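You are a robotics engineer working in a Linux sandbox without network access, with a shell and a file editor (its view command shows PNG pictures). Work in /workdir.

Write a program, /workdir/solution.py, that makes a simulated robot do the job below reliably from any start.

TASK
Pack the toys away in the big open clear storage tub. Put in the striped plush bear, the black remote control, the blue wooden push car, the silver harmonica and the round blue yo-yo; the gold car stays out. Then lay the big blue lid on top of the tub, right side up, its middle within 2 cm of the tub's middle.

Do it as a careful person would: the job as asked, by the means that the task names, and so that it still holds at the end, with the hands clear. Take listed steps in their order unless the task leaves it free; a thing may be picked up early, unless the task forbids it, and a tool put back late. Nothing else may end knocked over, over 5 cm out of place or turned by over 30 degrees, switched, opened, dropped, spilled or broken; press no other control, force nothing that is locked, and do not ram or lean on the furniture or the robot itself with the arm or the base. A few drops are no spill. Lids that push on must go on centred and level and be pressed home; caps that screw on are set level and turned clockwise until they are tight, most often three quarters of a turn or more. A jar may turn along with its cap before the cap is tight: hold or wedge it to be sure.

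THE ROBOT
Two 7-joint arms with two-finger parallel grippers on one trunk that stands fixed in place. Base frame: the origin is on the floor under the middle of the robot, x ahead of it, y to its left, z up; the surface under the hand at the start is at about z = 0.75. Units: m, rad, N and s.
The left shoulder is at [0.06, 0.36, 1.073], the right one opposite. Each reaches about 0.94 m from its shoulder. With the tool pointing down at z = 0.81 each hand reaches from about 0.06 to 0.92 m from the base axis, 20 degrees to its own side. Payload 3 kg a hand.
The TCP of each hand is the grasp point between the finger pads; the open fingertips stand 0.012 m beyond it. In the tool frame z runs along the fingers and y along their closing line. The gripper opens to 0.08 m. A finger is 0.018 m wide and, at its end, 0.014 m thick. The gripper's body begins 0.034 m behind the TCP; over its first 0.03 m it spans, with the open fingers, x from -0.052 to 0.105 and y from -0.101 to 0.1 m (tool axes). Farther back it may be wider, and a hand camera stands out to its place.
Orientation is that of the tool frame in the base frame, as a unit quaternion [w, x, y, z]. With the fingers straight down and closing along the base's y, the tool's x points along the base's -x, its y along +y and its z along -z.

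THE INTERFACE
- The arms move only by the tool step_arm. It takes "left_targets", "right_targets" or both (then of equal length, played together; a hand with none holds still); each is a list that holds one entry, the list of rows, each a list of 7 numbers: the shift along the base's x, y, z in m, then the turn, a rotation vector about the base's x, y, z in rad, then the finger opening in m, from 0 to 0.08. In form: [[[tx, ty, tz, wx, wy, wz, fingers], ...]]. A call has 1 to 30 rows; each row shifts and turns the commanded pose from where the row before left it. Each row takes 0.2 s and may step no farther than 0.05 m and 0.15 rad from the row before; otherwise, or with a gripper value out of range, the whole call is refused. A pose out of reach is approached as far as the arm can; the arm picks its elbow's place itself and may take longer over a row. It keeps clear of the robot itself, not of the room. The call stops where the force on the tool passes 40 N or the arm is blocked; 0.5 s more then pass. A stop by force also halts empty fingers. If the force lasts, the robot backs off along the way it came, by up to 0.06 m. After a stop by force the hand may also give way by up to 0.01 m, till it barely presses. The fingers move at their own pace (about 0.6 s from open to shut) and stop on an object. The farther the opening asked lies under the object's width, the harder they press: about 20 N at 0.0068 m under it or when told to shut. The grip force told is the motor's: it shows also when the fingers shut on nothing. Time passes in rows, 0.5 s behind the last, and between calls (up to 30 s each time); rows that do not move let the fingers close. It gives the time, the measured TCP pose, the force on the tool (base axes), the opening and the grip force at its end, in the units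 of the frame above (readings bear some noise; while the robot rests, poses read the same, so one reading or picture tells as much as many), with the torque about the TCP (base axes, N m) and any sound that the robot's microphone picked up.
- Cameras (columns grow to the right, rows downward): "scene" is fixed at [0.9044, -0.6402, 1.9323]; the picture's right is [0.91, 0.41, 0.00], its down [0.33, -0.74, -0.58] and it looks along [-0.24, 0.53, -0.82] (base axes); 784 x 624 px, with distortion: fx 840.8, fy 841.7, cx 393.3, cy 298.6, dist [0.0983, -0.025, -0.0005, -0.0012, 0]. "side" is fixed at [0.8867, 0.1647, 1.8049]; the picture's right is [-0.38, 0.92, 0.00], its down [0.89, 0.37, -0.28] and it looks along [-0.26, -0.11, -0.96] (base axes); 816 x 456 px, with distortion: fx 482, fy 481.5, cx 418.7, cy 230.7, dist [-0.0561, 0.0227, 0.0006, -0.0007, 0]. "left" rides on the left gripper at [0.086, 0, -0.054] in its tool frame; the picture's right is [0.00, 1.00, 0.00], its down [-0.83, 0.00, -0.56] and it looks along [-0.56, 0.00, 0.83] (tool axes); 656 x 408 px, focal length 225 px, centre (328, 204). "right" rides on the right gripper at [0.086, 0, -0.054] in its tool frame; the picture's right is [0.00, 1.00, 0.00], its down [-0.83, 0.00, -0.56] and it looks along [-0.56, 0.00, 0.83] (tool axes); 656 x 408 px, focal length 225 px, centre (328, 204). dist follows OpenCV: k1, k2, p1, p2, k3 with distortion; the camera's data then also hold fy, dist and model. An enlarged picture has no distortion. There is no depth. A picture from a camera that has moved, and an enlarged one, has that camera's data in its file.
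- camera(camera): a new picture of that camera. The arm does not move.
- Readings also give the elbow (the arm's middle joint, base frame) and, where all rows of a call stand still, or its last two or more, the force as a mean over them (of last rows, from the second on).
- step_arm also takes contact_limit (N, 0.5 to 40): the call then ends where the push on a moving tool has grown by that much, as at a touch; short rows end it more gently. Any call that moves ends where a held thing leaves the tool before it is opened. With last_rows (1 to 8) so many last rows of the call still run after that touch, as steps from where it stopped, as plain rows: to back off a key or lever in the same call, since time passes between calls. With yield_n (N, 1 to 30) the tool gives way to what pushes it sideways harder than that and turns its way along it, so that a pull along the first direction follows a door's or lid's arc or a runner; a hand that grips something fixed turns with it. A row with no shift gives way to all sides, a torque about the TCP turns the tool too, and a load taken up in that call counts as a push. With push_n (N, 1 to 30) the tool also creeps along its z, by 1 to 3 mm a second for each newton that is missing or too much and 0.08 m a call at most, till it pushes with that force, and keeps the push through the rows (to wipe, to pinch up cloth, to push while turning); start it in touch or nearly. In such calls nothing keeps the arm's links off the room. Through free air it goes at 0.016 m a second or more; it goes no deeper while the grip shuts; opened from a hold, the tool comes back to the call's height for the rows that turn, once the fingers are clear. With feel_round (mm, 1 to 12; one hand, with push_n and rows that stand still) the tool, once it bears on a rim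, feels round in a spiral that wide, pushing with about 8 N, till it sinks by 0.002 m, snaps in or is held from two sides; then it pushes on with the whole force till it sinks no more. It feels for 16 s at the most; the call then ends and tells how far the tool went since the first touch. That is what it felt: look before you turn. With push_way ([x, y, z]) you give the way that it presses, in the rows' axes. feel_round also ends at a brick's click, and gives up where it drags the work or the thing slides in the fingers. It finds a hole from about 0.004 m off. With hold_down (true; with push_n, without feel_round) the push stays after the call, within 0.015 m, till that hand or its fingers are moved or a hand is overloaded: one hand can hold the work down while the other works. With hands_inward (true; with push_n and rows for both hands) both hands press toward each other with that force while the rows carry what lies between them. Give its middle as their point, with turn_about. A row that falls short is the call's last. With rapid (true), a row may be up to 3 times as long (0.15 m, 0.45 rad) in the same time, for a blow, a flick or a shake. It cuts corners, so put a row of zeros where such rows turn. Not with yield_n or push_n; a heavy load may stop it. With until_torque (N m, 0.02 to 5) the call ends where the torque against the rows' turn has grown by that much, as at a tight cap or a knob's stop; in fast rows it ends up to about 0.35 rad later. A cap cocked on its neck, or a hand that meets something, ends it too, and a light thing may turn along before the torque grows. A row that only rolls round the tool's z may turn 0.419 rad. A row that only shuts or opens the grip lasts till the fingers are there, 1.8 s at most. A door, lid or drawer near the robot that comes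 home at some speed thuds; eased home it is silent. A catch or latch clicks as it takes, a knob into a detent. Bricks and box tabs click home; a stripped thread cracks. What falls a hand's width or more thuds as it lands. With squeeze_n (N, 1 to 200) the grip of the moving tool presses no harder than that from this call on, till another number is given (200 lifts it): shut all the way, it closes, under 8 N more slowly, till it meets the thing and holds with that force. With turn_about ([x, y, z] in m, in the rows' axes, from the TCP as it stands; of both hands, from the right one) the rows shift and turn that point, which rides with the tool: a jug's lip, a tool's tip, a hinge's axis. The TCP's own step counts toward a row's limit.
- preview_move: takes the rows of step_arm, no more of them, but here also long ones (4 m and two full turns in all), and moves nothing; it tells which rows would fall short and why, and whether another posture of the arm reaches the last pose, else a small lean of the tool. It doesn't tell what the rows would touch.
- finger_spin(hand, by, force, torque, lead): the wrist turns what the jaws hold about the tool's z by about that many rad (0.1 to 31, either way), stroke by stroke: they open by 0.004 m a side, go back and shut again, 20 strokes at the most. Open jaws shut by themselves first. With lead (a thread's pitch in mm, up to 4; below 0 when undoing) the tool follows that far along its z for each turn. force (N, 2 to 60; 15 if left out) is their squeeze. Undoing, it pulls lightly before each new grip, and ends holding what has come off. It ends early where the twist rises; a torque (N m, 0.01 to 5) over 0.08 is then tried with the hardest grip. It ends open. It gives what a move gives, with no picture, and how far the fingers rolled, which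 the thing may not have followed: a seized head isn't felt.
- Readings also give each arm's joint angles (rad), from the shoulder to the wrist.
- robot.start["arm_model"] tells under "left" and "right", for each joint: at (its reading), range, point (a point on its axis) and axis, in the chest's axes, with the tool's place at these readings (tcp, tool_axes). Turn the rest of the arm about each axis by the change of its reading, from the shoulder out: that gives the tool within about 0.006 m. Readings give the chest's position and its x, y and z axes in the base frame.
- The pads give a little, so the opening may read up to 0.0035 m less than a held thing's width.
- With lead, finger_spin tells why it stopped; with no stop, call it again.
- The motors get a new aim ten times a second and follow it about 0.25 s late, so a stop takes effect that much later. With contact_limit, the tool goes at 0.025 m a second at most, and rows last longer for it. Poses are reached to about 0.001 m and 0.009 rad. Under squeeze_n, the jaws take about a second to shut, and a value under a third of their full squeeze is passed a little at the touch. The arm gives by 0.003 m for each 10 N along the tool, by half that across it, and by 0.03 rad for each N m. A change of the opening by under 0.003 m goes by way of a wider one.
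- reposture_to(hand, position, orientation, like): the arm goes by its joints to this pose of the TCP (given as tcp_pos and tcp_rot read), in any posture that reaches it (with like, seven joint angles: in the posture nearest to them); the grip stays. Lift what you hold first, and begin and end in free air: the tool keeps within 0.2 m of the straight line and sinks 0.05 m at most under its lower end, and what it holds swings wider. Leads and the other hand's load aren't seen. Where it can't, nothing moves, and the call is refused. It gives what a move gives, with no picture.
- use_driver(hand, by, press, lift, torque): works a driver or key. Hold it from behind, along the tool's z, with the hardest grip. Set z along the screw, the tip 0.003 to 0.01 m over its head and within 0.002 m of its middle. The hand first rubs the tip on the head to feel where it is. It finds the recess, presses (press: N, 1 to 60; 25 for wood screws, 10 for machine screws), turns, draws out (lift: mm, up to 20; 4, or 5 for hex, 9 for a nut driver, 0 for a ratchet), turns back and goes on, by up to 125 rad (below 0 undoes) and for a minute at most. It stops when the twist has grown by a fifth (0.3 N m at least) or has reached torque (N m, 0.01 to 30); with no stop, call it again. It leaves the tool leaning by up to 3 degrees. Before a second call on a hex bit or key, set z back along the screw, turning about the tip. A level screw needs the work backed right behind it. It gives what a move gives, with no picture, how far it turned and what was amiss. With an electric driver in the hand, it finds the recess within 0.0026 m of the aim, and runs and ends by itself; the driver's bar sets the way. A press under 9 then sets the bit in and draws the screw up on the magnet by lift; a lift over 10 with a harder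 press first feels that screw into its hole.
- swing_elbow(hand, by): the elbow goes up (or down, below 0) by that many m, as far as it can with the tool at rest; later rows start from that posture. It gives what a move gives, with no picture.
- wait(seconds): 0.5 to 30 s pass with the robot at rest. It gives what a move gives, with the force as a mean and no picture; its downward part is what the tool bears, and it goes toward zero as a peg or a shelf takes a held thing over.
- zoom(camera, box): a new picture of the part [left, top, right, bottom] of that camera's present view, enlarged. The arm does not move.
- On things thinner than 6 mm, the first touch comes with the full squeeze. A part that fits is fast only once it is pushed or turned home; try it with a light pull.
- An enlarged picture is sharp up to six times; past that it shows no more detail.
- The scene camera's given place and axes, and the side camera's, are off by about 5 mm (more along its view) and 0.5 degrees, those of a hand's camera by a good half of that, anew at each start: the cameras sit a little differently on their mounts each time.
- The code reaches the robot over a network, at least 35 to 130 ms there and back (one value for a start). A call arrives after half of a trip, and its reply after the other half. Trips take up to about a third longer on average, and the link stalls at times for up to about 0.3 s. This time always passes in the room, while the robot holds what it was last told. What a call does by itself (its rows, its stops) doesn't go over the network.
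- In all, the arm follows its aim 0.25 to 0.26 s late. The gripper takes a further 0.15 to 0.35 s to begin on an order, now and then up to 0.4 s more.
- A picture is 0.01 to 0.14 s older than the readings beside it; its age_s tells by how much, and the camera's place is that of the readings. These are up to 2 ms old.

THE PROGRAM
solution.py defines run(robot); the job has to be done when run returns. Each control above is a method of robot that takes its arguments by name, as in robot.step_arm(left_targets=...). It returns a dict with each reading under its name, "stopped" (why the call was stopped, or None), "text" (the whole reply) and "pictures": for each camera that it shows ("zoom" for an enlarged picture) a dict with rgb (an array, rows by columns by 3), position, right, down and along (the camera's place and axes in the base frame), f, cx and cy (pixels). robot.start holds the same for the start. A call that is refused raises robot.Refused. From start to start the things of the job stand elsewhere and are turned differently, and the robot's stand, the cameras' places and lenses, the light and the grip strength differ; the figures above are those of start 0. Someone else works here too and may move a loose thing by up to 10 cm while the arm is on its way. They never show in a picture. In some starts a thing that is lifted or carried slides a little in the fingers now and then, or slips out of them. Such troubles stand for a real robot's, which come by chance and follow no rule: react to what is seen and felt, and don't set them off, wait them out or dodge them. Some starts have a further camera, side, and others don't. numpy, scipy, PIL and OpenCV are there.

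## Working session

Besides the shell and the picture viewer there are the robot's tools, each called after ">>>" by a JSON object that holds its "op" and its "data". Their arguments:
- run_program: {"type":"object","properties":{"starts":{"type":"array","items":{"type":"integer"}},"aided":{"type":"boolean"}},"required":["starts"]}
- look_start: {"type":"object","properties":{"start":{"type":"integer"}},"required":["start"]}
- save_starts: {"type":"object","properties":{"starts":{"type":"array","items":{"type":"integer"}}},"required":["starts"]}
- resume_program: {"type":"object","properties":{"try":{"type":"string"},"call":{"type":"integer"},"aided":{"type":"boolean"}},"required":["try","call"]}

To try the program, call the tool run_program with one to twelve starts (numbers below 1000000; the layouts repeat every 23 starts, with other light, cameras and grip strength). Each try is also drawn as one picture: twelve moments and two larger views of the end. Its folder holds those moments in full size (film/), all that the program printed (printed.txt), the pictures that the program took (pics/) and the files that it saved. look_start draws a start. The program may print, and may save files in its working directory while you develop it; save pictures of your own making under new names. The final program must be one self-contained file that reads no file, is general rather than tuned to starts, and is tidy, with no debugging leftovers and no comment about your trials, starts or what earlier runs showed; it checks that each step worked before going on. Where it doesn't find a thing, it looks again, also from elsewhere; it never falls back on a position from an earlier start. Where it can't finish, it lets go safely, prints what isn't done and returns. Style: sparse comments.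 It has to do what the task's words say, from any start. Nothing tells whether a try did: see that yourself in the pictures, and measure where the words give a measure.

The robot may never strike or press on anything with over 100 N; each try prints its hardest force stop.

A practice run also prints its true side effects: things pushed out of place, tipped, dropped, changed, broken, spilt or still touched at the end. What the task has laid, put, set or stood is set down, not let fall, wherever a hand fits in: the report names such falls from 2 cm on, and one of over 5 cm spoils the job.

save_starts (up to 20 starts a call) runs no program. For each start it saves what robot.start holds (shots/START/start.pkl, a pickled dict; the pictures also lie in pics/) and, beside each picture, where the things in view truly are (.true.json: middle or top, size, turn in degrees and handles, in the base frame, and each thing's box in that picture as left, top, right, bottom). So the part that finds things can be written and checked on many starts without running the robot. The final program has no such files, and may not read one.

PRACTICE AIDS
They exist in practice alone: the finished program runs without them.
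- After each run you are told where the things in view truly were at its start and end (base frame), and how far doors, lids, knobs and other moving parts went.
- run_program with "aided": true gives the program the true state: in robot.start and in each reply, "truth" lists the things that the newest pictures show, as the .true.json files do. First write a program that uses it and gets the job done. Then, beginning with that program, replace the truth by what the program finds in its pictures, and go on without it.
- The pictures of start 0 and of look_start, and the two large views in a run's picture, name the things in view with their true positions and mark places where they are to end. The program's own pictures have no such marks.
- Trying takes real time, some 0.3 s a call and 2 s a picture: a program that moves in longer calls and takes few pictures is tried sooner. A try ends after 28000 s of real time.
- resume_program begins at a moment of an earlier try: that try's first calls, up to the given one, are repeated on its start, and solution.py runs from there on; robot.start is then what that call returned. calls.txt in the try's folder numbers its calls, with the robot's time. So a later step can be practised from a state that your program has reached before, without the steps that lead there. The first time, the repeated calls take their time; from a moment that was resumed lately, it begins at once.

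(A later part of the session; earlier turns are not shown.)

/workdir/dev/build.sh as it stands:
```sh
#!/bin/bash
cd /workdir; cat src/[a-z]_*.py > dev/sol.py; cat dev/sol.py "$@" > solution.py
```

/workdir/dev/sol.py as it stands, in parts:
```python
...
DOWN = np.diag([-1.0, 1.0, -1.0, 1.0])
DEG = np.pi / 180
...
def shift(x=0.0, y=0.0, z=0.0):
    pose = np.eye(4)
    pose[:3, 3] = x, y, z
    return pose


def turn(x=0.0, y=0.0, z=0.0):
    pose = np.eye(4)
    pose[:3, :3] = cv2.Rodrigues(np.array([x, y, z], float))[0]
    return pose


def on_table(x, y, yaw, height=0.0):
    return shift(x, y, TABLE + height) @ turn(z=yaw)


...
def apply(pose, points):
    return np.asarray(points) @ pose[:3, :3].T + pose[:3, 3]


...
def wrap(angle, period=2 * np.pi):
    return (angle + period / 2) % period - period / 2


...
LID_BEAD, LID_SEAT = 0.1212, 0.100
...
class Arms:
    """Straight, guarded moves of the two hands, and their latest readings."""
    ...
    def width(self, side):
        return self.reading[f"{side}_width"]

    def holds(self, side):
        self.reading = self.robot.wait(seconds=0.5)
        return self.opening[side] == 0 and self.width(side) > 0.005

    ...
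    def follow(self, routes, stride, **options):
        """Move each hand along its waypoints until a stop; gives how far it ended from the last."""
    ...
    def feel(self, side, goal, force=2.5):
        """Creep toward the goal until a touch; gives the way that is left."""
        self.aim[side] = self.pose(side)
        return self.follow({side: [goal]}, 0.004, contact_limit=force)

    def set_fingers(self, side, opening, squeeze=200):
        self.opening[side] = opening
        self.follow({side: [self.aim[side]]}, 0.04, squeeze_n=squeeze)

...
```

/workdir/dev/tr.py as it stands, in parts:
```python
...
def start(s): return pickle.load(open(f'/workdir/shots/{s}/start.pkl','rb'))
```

>>> {"op": "resume_program", "data": {"try": "023_start247", "call": 270, "aided": true}}

```text
start 247: the program ran to its end; ended at 660 s after 28 calls; force stops 0; side effects: toy tub/cap was dropped, not set down; blue tub lid was let fall 9 cm into its place; picture: runs/029_start247/film.png
truly, at the start (base frame, m): striped plush bear middle [0.604, -0.209, 0.78]; clear storage tub middle [0.49, 0.078, 0.804], turned -90.0 degrees; blue wooden push car middle [0.719, 0.204, 0.785], turned -30.0 degrees; black remote control middle [0.759, -0.182, 0.765], turned -62.0 degrees; yo-yo middle [0.88, 0.12, 0.768], turned -3.0 degrees; harmonica middle [0.881, -0.022, 0.76], turned 166.0 degrees; blue tub lid middle [0.37, -0.242, 0.757], turned -90.0 degrees; rear push car wheels middle [0.686, 0.223, 0.766], turned to 0.0 degrees (shut 0.0, open 360.0); battery middle [0.56, 0.285, 0.761], turned 3.0 degrees; battery middle [0.56, 0.32, 0.761], turned 0.0 degrees; white battery tray middle [0.56, 0.32, 0.757], turned -90.0 degrees; front push car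 wheels middle [0.752, 0.185, 0.766], turned to 0.0 degrees (shut 0.0, open 360.0); battery middle [0.56, 0.355, 0.761], turned -3.0 degrees; kitchen scale tare button middle [0.729, 0.32, 0.769], slid to -0.0 (shut 0.0, open 0.002)
truly, at the end (base frame, m): striped plush bear middle [0.483, 0.018, 0.784]; clear storage tub middle [0.489, 0.083, 0.804], turned -90.0 degrees; blue wooden push car middle [0.512, 0.131, 0.789], turned 179.0 degrees; black remote control middle [0.453, 0.087, 0.769], turned 0.0 degrees; yo-yo middle [0.496, 0.081, 0.822], turned -99.0 degrees; harmonica middle [0.454, 0.087, 0.795], turned -1.0 degrees; blue tub lid middle [0.382, -0.242, 0.757], turned -90.0 degrees; rear axle middle [0.663, -0.484, 0.765], turned to -0.0 degrees (shut 0.0, open 360.0); left car door middle [0.72, -0.449, 0.779], turned to 0.0 degrees (shut 0.0, open 60.0); sponge middle [0.55, 0.495, 0.766]; plastic cup middle [0.675, 0.52, 0.8], turned -90.0 degrees; gold toy car middle [0.715, -0.483, 0.781], turned -89.0 degrees; surface spray bottle trigger middle [0.844, 0.52, 0.93], turned to -0.0 degrees (shut 0.0, open 20.0); left front wheel middle [0.767, -0.446, 0.765], turned to 0.0 degrees (shut 0.0, open 360.0); right car door middle [0.721, -0.516, 0.779], turned to 0.0 degrees (shut 0.0, open 60.0); front push car wheels middle [0.474, 0.132, 0.77], turned to -120.4 degrees (shut 0.0, open 360.0)
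truly, parts that move: rear push car wheels turns from 0 (shut) to 360 (open) degrees: 0 at the start, -113 to 0 on the way, -112.7 at the end; front push car wheels turns from 0 (shut) to 360 (open) degrees: 0 at the start, -121 to 0 on the way, -120.4 at the end; kitchen scale tare button slides from 0 (shut) to 2 (open) mm: -0 at the start, -0 to -0 on the way, -0 at the end; rear axle turns from 0 (shut) to 360 (open) degrees: -0 at the start, -0 to -0 on the way, -0 at the end; left car door turns from 0 (shut) to 60 (open) degrees: 0 at the start, 0 to 0 on the way, 0 at the end; clear pencil case lid turns from 0 (shut) to 110 (open) degrees: 134.7 at the start, 134.7 to 134.7 on the way, 134.7 at the end; surface spray bottle trigger turns from 0 (shut) to 20 (open) degrees: -0 at the start, -0 to -0 on the way, -0 at the end; right car door turns from 0 (shut) to 60 (open) degrees: 0 at the start, 0 to 0 on the way, 0 at the end
shut 628.3  w 0.0163 23.4 0 in tool [ -1.5 118.6   9.6] z 0.7666
lifted 629.3  w 0.0158 22.7 2 in tool [1.000e-01 1.194e+02 1.520e+01] z 0.7772
lifted 630.3  w 0.0155 22.7 5 in tool [  0.  119.4  20.6] z 0.7869
lifted 631.3  w 0.0154 23.2 7 in tool [  0.2 118.7  26. ] z 0.7973
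lifted 632.4  w 0.0155 22.9 10 in tool [  0.2 117.9  32.9] z 0.8126
lifted 633.5  w 0.0155 23.3 12 in tool [  0.4 117.2  35.8] z 0.8261
lifted 635.7  w 0.0155 23.2 12 in tool [  0.4 116.8  36. ] z 0.8467
lifted 637.9  w 0.0155 23.1 12 in tool [  0.5 117.   36.2] z 0.8679
lifted 640.1  w 0.0 17.8 0 in tool [  0.4 100.  131.5] z 0.8878
later 645.8  w 0.0 17.8 0 in tool [  0.4  99.9 131.3] z 0.8876
later 651.4  w 0.0 17.7 0 in tool [  0.4  99.9 131.3] z 0.8876
later 657.0  w 0.0 18.4 0 in tool [  0.4  99.9 131.3] z 0.8876
```

```bash
cd /workdir; grep -c "left the tool" runs/01[68]*/log.txt runs/02[01]*/log.txt | tr '\n' ' ' | sed 's/runs.//g;s/.log.txt//g'
cat > dev/e13.py <<'E'


def run(robot):
    arms = Arms(robot); side = 'right'; out = []
    def lid():
        return next(t for t in robot.camera(camera=side)['truth'] if t['name'] == 'blue tub lid')
    t = next(t for t in robot.start['truth'] if t['name'] == 'blue tub lid'); home = np.array(t['centre'])
    for z, roll, skew, pitch in VARIANTS[int(home[1] > -.25)]:
        pose = on_table(*t['centre'][:2], wrap(t['yaw'] * DEG, np.pi / 2))
        T = pose @ turn(z=-np.pi / 2) @ shift(0, LID_BEAD - .002 + .009 * np.sin(roll * DEG), z) @ turn(x=-roll * DEG) @ turn(z=np.pi + skew * DEG) @ turn(y=pitch * DEG) @ DOWN
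        arms.opening[side] = .028
        arms.follow({side: [shift(z=.05) @ T]}, .04); arms.feel(side, T, 3.5); zz = arms.pose(side)[2, 3]
        arms.set_fingers(side, 0.0, 20); w0 = arms.width(side)
        T = shift(*(home - t['centre'])[:2]) @ T; up = shift(z=.075) @ T
        arms.follow({side: [up]}, .02); t = lid(); c = apply(np.linalg.inv(arms.pose(side)), t['centre'])
        line = f"z {z} roll {roll} skew {skew} pitch {pitch} at {zz:.4f} w0 {w0} tilt {t['tilt']} :"
        for sq in (20, 20, 17, 14, 12, 10, 8):
            if not arms.holds(side): break
            arms.follow({side: [shift(.03, 0, .02) @ up, shift(0, .03) @ up, up] * 2}, .02, squeeze_n=sq)
            line += f" {sq}:{arms.width(side):.4f}" + ('!' if arms.reading['stopped'] else '')
        out.append(line)
        if arms.holds(side): arms.feel(side, T, 3)
        arms.set_fingers(side, .03); arms.follow({side: [shift(z=.1) @ T]}, .03); t = lid()
    open('log.txt', 'w').write('\n'.join(out) + '\n')
VARIANTS = [[(z, 0, 0, 0) for z in (.0163, .0175, .0185, .0195, .0205, .0215, .0225)] * 2 + [(.017, 0, 15, 0), (.019, 0, 15, 0), (.019, 0, 0, 15), (.021, 0, 0, 15), (.020, 0, 0, 30)],
            [(z, r, 0, 0) for r in (8, 16, 24, -10) for z in (.017, .0185, .02, .0215)]]
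E
dev/build.sh dev/e13.py
```

```text
016_start12:0 016_start22:2 016_start45:0 016_start62:0 016_start80:0 016_start84:0 016_start85:0 016_start87:0 018_start105:0 018_start106:4 018_start107:0 018_start109:0 018_start112:0 018_start113:0 018_start116:6 018_start99:0 020_start109:2 020_start122:6 020_start131:4 020_start132:0 020_start137:4 020_start154:10 021_start16:4 021_start22:6 021_start8:22 
```

>>> {"op": "run_program", "data": {"starts": [22,16], "aided": true}}

```text
start 22: the program ran to its end; ended at 668 s after 314 calls; force stops 0; side effects: toy tub/cap was dropped, not set down; blue tub lid was let fall 7 cm into its place; picture: runs/030_start22/film.png
truly, at the start (base frame, m): striped plush bear middle [0.543, -0.238, 0.78]; clear storage tub middle [0.482, 0.014, 0.804], turned -86.0 degrees; blue wooden push car middle [0.639, 0.301, 0.785], turned 84.0 degrees; black remote control middle [0.703, -0.382, 0.765], turned -25.0 degrees; yo-yo middle [0.918, -0.113, 0.768], turned 62.0 degrees; harmonica middle [0.772, -0.024, 0.76], turned -100.0 degrees; blue tub lid middle [0.317, -0.29, 0.757], turned -90.0 degrees; rear push car wheels middle [0.635, 0.263, 0.766], turned to 0.0 degrees (shut 0.0, open 360.0); battery middle [0.56, 0.285, 0.761], turned 3.0 degrees; battery middle [0.56, 0.32, 0.761], turned 0.0 degrees; white battery tray middle [0.56, 0.32, 0.757], turned -90.0 degrees; front push car wheels middle [0.643, 0.339, 0.766], turned to 0.0 degrees (shut 0.0, open 360.0); battery middle [0.56, 0.355, 0.761], turned -3.0 degrees; orange forward key middle [0.667, -0.383, 0.767], slid to -0.0 (shut 0.0, open 0.002); kitchen scale tare button middle [0.729, 0.32, 0.769], slid to -0.0 (shut 0.0, open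 0.002); black reverse key middle [0.696, -0.394, 0.766], slid to -0.0 (shut 0.0, open 0.002)
truly, at the end (base frame, m): striped plush bear middle [0.551, -0.234, 0.78]; clear storage tub middle [0.482, 0.014, 0.804], turned -86.0 degrees; blue wooden push car middle [0.639, 0.301, 0.785], turned 84.0 degrees; black remote control middle [0.703, -0.382, 0.765], turned -25.0 degrees; yo-yo middle [0.918, -0.113, 0.768], turned 62.0 degrees; harmonica middle [0.772, -0.024, 0.76], turned -100.0 degrees; blue tub lid middle [0.344, -0.283, 0.757], turned -60.0 degrees; orange forward key middle [0.667, -0.383, 0.767], slid to -0.0 (shut 0.0, open 0.002); black reverse key middle [0.696, -0.394, 0.766], slid to -0.0 (shut 0.0, open 0.002); rear axle middle [0.61, -0.532, 0.765], turned to -0.0 degrees (shut 0.0, open 360.0); left car door middle [0.667, -0.497, 0.779], turned to 0.0 degrees (shut 0.0, open 60.0); gold toy car middle [0.662, -0.531, 0.781], turned -89.0 degrees; rear push car wheels middle [0.635, 0.263, 0.766], turned to 0.0 degrees (shut 0.0, open 360.0); battery middle [0.56, 0.285, 0.761], turned 3.0 degrees; left front wheel middle [0.714, -0.494, 0.765], turned to 0.0 degrees (shut 0.0, open 360.0); battery middle [0.56, 0.32, 0.761], turned 0.0 degrees
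truly, parts that move: rear push car wheels turns from 0 (shut) to 360 (open) degrees: 0 at the start, 0 to 0 on the way, 0 at the end; front push car wheels turns from 0 (shut) to 360 (open) degrees: 0 at the start, 0 to 0 on the way, 0 at the end; orange forward key slides from 0 (shut) to 2 (open) mm: -0 at the start, -0 to -0 on the way, -0 at the end; kitchen scale tare button slides from 0 (shut) to 2 (open) mm: -0 at the start, -0 to -0 on the way, -0 at the end; black reverse key slides from 0 (shut) to 2 (open) mm: -0 at the start, -0 to -0 on the way, -0 at the end; rear axle turns from 0 (shut) to 360 (open) degrees: -0 at the start, -0 to -0 on the way, -0 at the end; left car door turns from 0 (shut) to 60 (open) degrees: 0 at the start, 0 to 0 on the way, 0 at the end; left front wheel turns from 0 (shut) to 360 (open) degrees: 0 at the start, 0 to 0 on the way, 0 at the end

start 16: the program ran to its end; ended at 471 s after 232 calls; force stops 0; side effects: none; picture: runs/030_start16/film.png
truly, at the start (base frame, m): striped plush bear middle [0.587, -0.162, 0.78]; clear storage tub middle [0.556, 0.192, 0.804], turned 172.0 degrees; blue wooden push car middle [0.773, 0.149, 0.785], turned 87.0 degrees; black remote control middle [0.756, -0.26, 0.765], turned -6.0 degrees; yo-yo middle [0.896, 0.031, 0.768], turned 78.0 degrees; harmonica middle [0.768, -0.097, 0.76], turned 129.0 degrees; blue tub lid middle [0.37, -0.23, 0.757], turned -90.0 degrees; battery middle [0.56, 0.385, 0.761], turned 3.0 degrees; battery middle [0.56, 0.42, 0.761], turned 0.0 degrees; white battery tray middle [0.56, 0.42, 0.757], turned -90.0 degrees; battery middle [0.56, 0.455, 0.761], turned -3.0 degrees; orange forward key middle [0.722,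 -0.272, 0.767], slid to -0.0 (shut 0.0, open 0.002); black reverse key middle [0.753, -0.274, 0.766], slid to -0.0 (shut 0.0, open 0.002); front push car wheels middle [0.775, 0.187, 0.766], turned to 0.0 degrees (shut 0.0, open 360.0); kitchen scale tare button middle [0.729, 0.42, 0.769], slid to -0.0 (shut 0.0, open 0.002); left car door middle [0.72, -0.437, 0.779], turned to 0.0 degrees (shut 0.0, open 60.0)
truly, at the end (base frame, m): striped plush bear middle [0.59, -0.144, 0.78]; clear storage tub middle [0.556, 0.192, 0.804], turned 172.0 degrees; blue wooden push car middle [0.773, 0.149, 0.785], turned 87.0 degrees; black remote control middle [0.756, -0.26, 0.765], turned -6.0 degrees; yo-yo middle [0.896, 0.031, 0.768], turned 78.0 degrees; harmonica middle [0.768, -0.097, 0.76], turned 129.0 degrees; blue tub lid middle [0.373, -0.23, 0.757], turned -90.0 degrees; orange forward key middle [0.722, -0.272, 0.767], slid to -0.0 (shut 0.0, open 0.002); black reverse key middle [0.753, -0.274, 0.766], slid to -0.0 (shut 0.0, open 0.002); rear axle middle [0.663, -0.471, 0.765], turned to -0.0 degrees (shut 0.0, open 360.0); left car door middle [0.72, -0.437, 0.779], turned to 0.0 degrees (shut 0.0, open 60.0); gold toy car middle [0.715, -0.47, 0.781], turned -89.0 degrees; battery middle [0.56, 0.385, 0.761], turned 3.0 degrees; left front wheel middle [0.767, -0.433, 0.765], turned to 0.0 degrees (shut 0.0, open 360.0); battery middle [0.56, 0.42, 0.761], turned 0.0 degrees; white battery tray middle [0.56, 0.42, 0.757], turned -90.0 degrees
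truly, parts that move: orange forward key slides from 0 (shut) to 2 (open) mm: -0 at the start, -0 to -0 on the way, -0 at the end; black reverse key slides from 0 (shut) to 2 (open) mm: -0 at the start, -0 to -0 on the way, -0 at the end; front push car wheels turns from 0 (shut) to 360 (open) degrees: 0 at the start, 0 to 0 on the way, 0 at the end; kitchen scale tare button slides from 0 (shut) to 2 (open) mm: -0 at the start, -0 to -0 on the way, -0 at the end; left car door turns from 0 (shut) to 60 (open) degrees: 0 at the start, 0 to 0 on the way, 0 at the end; rear axle turns from 0 (shut) to 360 (open) degrees: -0 at the start, -0 to -0 on the way, -0 at the end; left front wheel turns from 0 (shut) to 360 (open) degrees: 0 at the start, 0 to 0 on the way, 0 at the end
```

```bash
cd /workdir && cat runs/030*/log.txt
```

```text
z 0.017 roll 8 skew 0 pitch 0 at 0.7665 w0 0.016 tilt 5 : 20:0.0001!
z 0.0185 roll 8 skew 0 pitch 0 at 0.7697 w0 0.0144 tilt 3 : 20:0.0008!
z 0.02 roll 8 skew 0 pitch 0 at 0.7713 w0 0.0123 tilt 0 : 20:0.0122 20:0.0122 17:0.0122 14:0.0123 12:0.0123 10:0.0123 8:0.0129
z 0.0215 roll 8 skew 0 pitch 0 at 0.7710 w0 0.0124 tilt 0 : 20:0.0123 20:0.0123 17:0.0123 14:0.0124 12:0.0000!
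z 0.017 roll 16 skew 0 pitch 0 at 0.7752 w0 0.0 tilt 0 :
z 0.0185 roll 16 skew 0 pitch 0 at 0.7763 w0 0.0005 tilt 0 :
z 0.02 roll 16 skew 0 pitch 0 at 0.7770 w0 0.0 tilt 0 :
z 0.0215 roll 16 skew 0 pitch 0 at 0.7758 w0 0.0 tilt 0 :
z 0.017 roll 24 skew 0 pitch 0 at 0.7874 w0 0.0 tilt 0 :
z 0.0185 roll 24 skew 0 pitch 0 at 0.7872 w0 0.0 tilt 0 :
z 0.02 roll 24 skew 0 pitch 0 at 0.7729 w0 0.0 tilt 0 :
z 0.0215 roll 24 skew 0 pitch 0 at 0.7728 w0 0.0 tilt 0 :
z 0.017 roll -10 skew 0 pitch 0 at 0.7711 w0 0.0141 tilt 16 : 20:0.0114 20:0.0113 17:0.0114 14:0.0116 12:0.0116 10:0.0116 8:0.0117
z 0.0185 roll -10 skew 0 pitch 0 at 0.7708 w0 0.014 tilt 16 : 20:0.0113 20:0.0113 17:0.0113 14:0.0113 12:0.0113 10:0.0113 8:0.0114
z 0.02 roll -10 skew 0 pitch 0 at 0.7713 w0 0.0143 tilt 15 : 20:0.0001!
z 0.0215 roll -10 skew 0 pitch 0 at 0.7711 w0 0.0142 tilt 15 : 20:0.0109 20:0.0109 17:0.0109 14:0.0110 12:0.0110 10:0.0110 8:0.0113
z 0.0163 roll 0 skew 0 pitch 0 at 0.7664 w0 0.0162 tilt 14 : 20:0.0129 20:0.0129 17:0.0129 14:0.0129 12:0.0001!
z 0.0175 roll 0 skew 0 pitch 0 at 0.7669 w0 0.0158 tilt 15 : 20:0.0153 20:0.0153 17:0.0153 14:0.0153 12:0.0145 10:0.0145 8:0.0144
z 0.0185 roll 0 skew 0 pitch 0 at 0.7693 w0 0.0146 tilt 0 :
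z 0.0195 roll 0 skew 0 pitch 0 at 0.7690 w0 0.0148 tilt 0 :
z 0.0205 roll 0 skew 0 pitch 0 at 0.7708 w0 0.0118 tilt 5 : 20:0.0113 20:0.0000!
z 0.0215 roll 0 skew 0 pitch 0 at 0.7717 w0 0.0162 tilt 14 : 20:0.0155 20:0.0129 17:0.0118 14:0.0001!
z 0.0225 roll 0 skew 0 pitch 0 at 0.7737 w0 0.0111 tilt 0 :
z 0.0163 roll 0 skew 0 pitch 0 at 0.7666 w0 0.016 tilt 14 : 20:0.0155 20:0.0155 17:0.0154 14:0.0155 12:0.0145 10:0.0140 8:0.0139
z 0.0175 roll 0 skew 0 pitch 0 at 0.7663 w0 0.0158 tilt 14 : 20:0.0158 20:0.0158 17:0.0158 14:0.0159 12:0.0145 10:0.0068!
z 0.0185 roll 0 skew 0 pitch 0 at 0.7682 w0 0.0159 tilt 11 : 20:0.0120 20:0.0120 17:0.0120 14:0.0120 12:0.0121 10:0.0121 8:0.0000!
z 0.0195 roll 0 skew 0 pitch 0 at 0.7687 w0 0.0153 tilt 9 : 20:0.0120 20:0.0113 17:0.0113 14:0.0114 12:0.0114 10:0.0114 8:0.0000!
z 0.0205 roll 0 skew 0 pitch 0 at 0.7704 w0 0.014 tilt 7 : 20:0.0113 20:0.0114 17:0.0114 14:0.0114 12:0.0000!
z 0.0215 roll 0 skew 0 pitch 0 at 0.7742 w0 0.0111 tilt 0 :
z 0.0225 roll 0 skew 0 pitch 0 at 0.7728 w0 0.0113 tilt 0 :
z 0.017 roll 0 skew 15 pitch 0 at 0.7703 w0 0.0116 tilt 5 : 20:0.0115 20:0.0115 17:0.0000!
z 0.019 roll 0 skew 15 pitch 0 at 0.7688 w0 0.0141 tilt 7 : 20:0.0110 20:0.0110 17:0.0110 14:0.0111 12:0.0000!
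z 0.019 roll 0 skew 0 pitch 15 at 0.7698 w0 0.0149 tilt 0 :
z 0.021 roll 0 skew 0 pitch 15 at 0.7724 w0 0.013 tilt 9 : 20:0.0000!
z 0.02 roll 0 skew 0 pitch 30 at 0.7709 w0 0.0148 tilt 11 : 20:0.0125 20:0.0124 17:0.0124 14:0.0003!
```

```bash
cd /workdir; ls; wc -l src/*; cat dev/build.sh
```

```text
dev
pics
runs
shots
solution.py
src
start0
v
  103 src/a_base.py
  204 src/b_models.py
  316 src/c_plan.py
  503 src/d_see.py
  124 src/e_arm.py
  227 src/f_world.py
  209 src/g_job.py
 1686 total
#!/bin/bash
cd /workdir; cat src/[a-z]_*.py > dev/sol.py; cat dev/sol.py "$@" > solution.py
```

```bash
cd /workdir; cat src/g_job.py
```

```text
# ---------------------------------------------------------------- the job

class Job:
    def __init__(self, robot):
        self.arms = Arms(robot)
        self.world = World(robot, self.arms)
        self.grasp = None
        self.tried = []
        self.tries, self.draws, self.repacks = Counter(), Counter(), Counter()
        self.unsighted = set()

    def undone(self):
        """The toys that are not in the tub below its rim, and the lid unless it lies level and centred on top."""
        world = self.world
        done = [toy for toy, thing in world.packed().items() if thing.top < TABLE + TUB_HEIGHT - 0.004 or self.repacks[toy] > 1]
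        lid = world.things.get(LID)
        if lid and gap(lid.pose, world.tub) < 0.011 and abs(lid.pose[2, 3] - TABLE - LID_SEAT) < 0.014 and lid.tilt < 6 * DEG:
            done.append(LID)
        return [item for item in (*TOYS, LID) if item not in done]

    def work(self):
        """Pack the toys in their order, leaving one for later only if it resists, then lay the lid on."""
        trouble = "it does not come right"
        for _ in range(45):
            try:
                self.world.refresh()
                undone = self.undone()
                if not undone:
                    return
                item = min(undone, key=lambda item: (item is LID, self.tries[item] // 6))
                self.tries[item] += 1
                if self.tries[item] > 11:
                    break
                self.cover() if item is LID else self.pack(item)
            except Halt as halt:
                trouble = str(halt)
                self.recover()
        raise GiveUp(trouble)

    def recover(self):
        """Set down what is still held where it was taken from, and lift the hand."""
        if not self.grasp:
            return
        arms, side, home = self.arms, self.grasp.side, self.grasp.tool
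        with suppress(Halt):
            arms.park(OTHER[side])
            if arms.holds(side) and gap(arms.aim[side], home) > 0.012:
                arms.go(side, *arms.route(side, shift(z=0.06) @ home), stride=0.02)
        if arms.holds(side):
            arms.feel(side, at_height(arms.aim[side], home[2, 3]))
        self.let_go(self.grasp.opening)

    def let_go(self, opening):
        arms, side, self.grasp = self.arms, self.grasp.side, None
        arms.set_fingers(side, opening)
        here = arms.aim[side]
        arms.follow({side: [at_height(here, max(here[2, 3] + 0.03, TABLE + 0.15))]}, 0.015)

    def take(self, item, grasp):
        """Lower the hand round the thing, watching that it stays put, and grip it. Gives the grasp as made."""
        arms, world, side = self.arms, self.world, grasp.side
        self.tried.append(grasp.tool)
        for confirmed in (False, True):
            arms.reach(side, shift(z=0.1) @ grasp.tool)
            thing, seen = world.things[item], world.recheck(item, side)
            if seen.score < SEEN or gap(seen.pose, thing.pose) > 0.015:
                world.lose(item, thing.middle)
                raise Halt(f"the {item.name} is not where it was")
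            world.things[item] = seen
            if drift(thing, seen) > 0.02:
                raise Halt(f"the {item.name} lies otherwise")
            grasp = self.grasp = replace(grasp, tool=seen.pose @ np.linalg.inv(thing.pose) @ grasp.tool)
            arms.opening[side] = grasp.opening
            arms.go(side, shift(z=0.06) @ grasp.tool)
            if arms.feel(side, grasp.tool, 3.5) > grasp.grip.leeway:
                world.lose(item, seen.middle)
                raise Halt(f"the fingers do not get round the {item.name}")
            if confirmed:
                break
            late = world.recheck(item, side)
            if late.score > 0.35 and drift(seen, late) < 0.014:
                break
            self.let_go(grasp.opening)
        arms.set_fingers(side, 0.0, 10 if grasp.grip.risk else 200)
        world.lose(item, seen.middle)
        if not -(0.05 if item.soft else 0.009) < arms.width(side) - grasp.grip.width < 0.007:
            raise Halt(f"the {item.name} is not gripped")
        return grasp

    def pack(self, toy):
        world = self.world
        thing = world.things[toy]
        self.repacks[toy] += toy in world.packed()
        others = world.obstacles(toy)
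        options = grasps(toy, thing, others, self.tried)
        plan = plan_stow(toy, thing, options, Packer(world.tub, world.packed(toy)))
        draw = None
        if not plan or self.draws[toy] < 2 and (plan[0].cost > 3 or plan[1].cost > 0.045 or plan[1].fall > 0.018):
            draw = plan_draw(thing, options, others, world.tub)
        if draw and (not plan or np.linalg.norm(draw[1]) > 0.015):
            grasp = self.take(toy, draw[0])
            if thing.shape.round and grasp.grip.x > 0.008:
                self.deepen(toy, grasp)
            self.draw(toy, grasp, *draw[1:])
        elif plan:
            self.stow(toy, thing.shape, self.take(toy, plan[0]), plan[1])
        else:
            world.lose(toy, thing.middle)
            raise Halt(f"there is no way to grip the {toy.name}")

    def carry(self, item, *waypoints, stride):
        """Move what is held, noting where it is in case it slips."""
        side = self.grasp.side
        try:
            self.arms.go(side, *waypoints, stride=stride)
        finally:
            self.world.lose(item, (self.arms.pose(side) @ self.grasp.held)[:3, 3])

    def deepen(self, toy, grasp):
        """A round thing pinched short of its middle squirts out when lifted, so slide it in and grip it again."""
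        arms, side = self.arms, grasp.side
        short = (grasp.tool - grasp.tool @ grasp.held)[:2, 3]
        self.carry(toy, shift(*0.75 * short) @ grasp.tool, stride=0.006)
        arms.set_fingers(side, grasp.opening)
        arms.go(side, grasp.tool, stride=0.006)
        arms.set_fingers(side, 0.0, 20)
        if not arms.holds(side):
            raise Halt(f"the {toy.name} is not gripped")

    def draw(self, toy, grasp, move, lift):
        """Shift the toy to where it can be gripped better."""
        goal = shift(*move) @ grasp.tool
        self.carry(toy, shift(z=lift) @ grasp.tool, at_height(goal, grasp.tool[2, 3] + lift), stride=0.012)
        self.arms.feel(grasp.side, shift(z=-0.002) @ goal)
        self.let_go(grasp.opening)
        self.draws[toy] += 1

    def doubt_tub(self, item):
        """What is held can hide the tub, so put it down for a proper look, but only once."""
        if item not in self.unsighted:
            self.unsighted.add(item)
            raise Halt("the tub is not where it was")

    def stow(self, toy, shape, grasp, stow):
        arms, world, side = self.arms, self.world, grasp.side
        high = TABLE + 0.14 + grasp.grip.z
        self.carry(toy, at_height(grasp.tool, high), at_height(stow.tool, high), stride=0.03)
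        for margin in (0.0, 0.004, 0.008):
            held = Sighting(shape, arms.pose(side) @ grasp.held)
            if not world.track_tub([world.shoot(side)], [held]):
                self.doubt_tub(toy)
            stow = Packer(world.tub, world.packed(), margin).best(toy, shape, grasp)
            if not stow:
                break
            self.carry(toy, at_height(stow.tool, high - 0.01), stride=0.02)
            left = arms.feel(side, shift(z=-0.001) @ stow.tool)
            if not arms.holds(side):
                raise Halt(f"the {toy.name} slipped")
            if left < 0.009 + 2 * margin:
                self.let_go(release_opening(toy, grasp.grip))
                world.put(toy, Sighting(shape, stow.rest))
                return
            self.carry(toy, at_height(arms.aim[side], high), stride=0.02)
        raise Halt(f"there is no room for the {toy.name}")

    def cover(self):
        arms, world = self.arms, self.world
        lying = world.things[LID].pose
        grasp, seat = plan_lid(lying, world.tub, world.obstacles(LID), self.tried)
        grasp = self.take(LID, grasp)
        side, other = grasp.side, OTHER[grasp.side]
        level, over = (pose @ np.linalg.inv(grasp.held) for pose in (on_table(*lying[:2, 3], yaw_of(lying)), world.tub @ seat))
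        self.carry(LID, *(at_height(tool, TRAVEL) for tool in (grasp.tool, level, over)), stride=0.02)
        x, y = world.tub[:2, 3] + (-0.03, 0.29 * SIDES[other])
        arms.travel({other: looking_from(x, y, 0.33, SIDES[side] * 80 * DEG, 52 * DEG)})
        # The lid sags from the fingers; the other hand's camera shows how to level it.
        held = grasp.held
        for above in (0.07, 0.02, -0.003):
            view, tool = world.shoot(other), arms.pose(side)
            lid = fit_held_lid(view, tool, held)
            if lid.score < SEEN:
                raise Halt("the lid is not in the hand")
            if above < 0.05:
                world.track_tub([view], [lid])
            elif not world.find_tub([view], [lid]):
                self.doubt_tub(LID)
            held = np.linalg.inv(tool) @ lid.pose
            goal = shift(z=above) @ world.tub @ seat @ np.linalg.inv(held)
            if above > 0:
                self.carry(LID, goal, stride=0.009)
        if arms.feel(side, goal, 3) > 0.018:
            raise Halt("the lid does not go down on the tub")
        self.let_go(0.03)
        world.put(LID, Sighting(LID_SHAPE, world.tub @ seat))
        world.track_tub([world.shoot(other)])


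def run(robot):
    job = Job(robot)
    try:
        job.work()
    except (GiveUp, robot.Refused) as trouble:
        job.recover()
        print(f"Stopped, because {trouble}. Not in place:", ", ".join(item.name for item in job.undone()))
    for side in SIDES:
        with suppress(Halt):
            job.arms.park(side)
```

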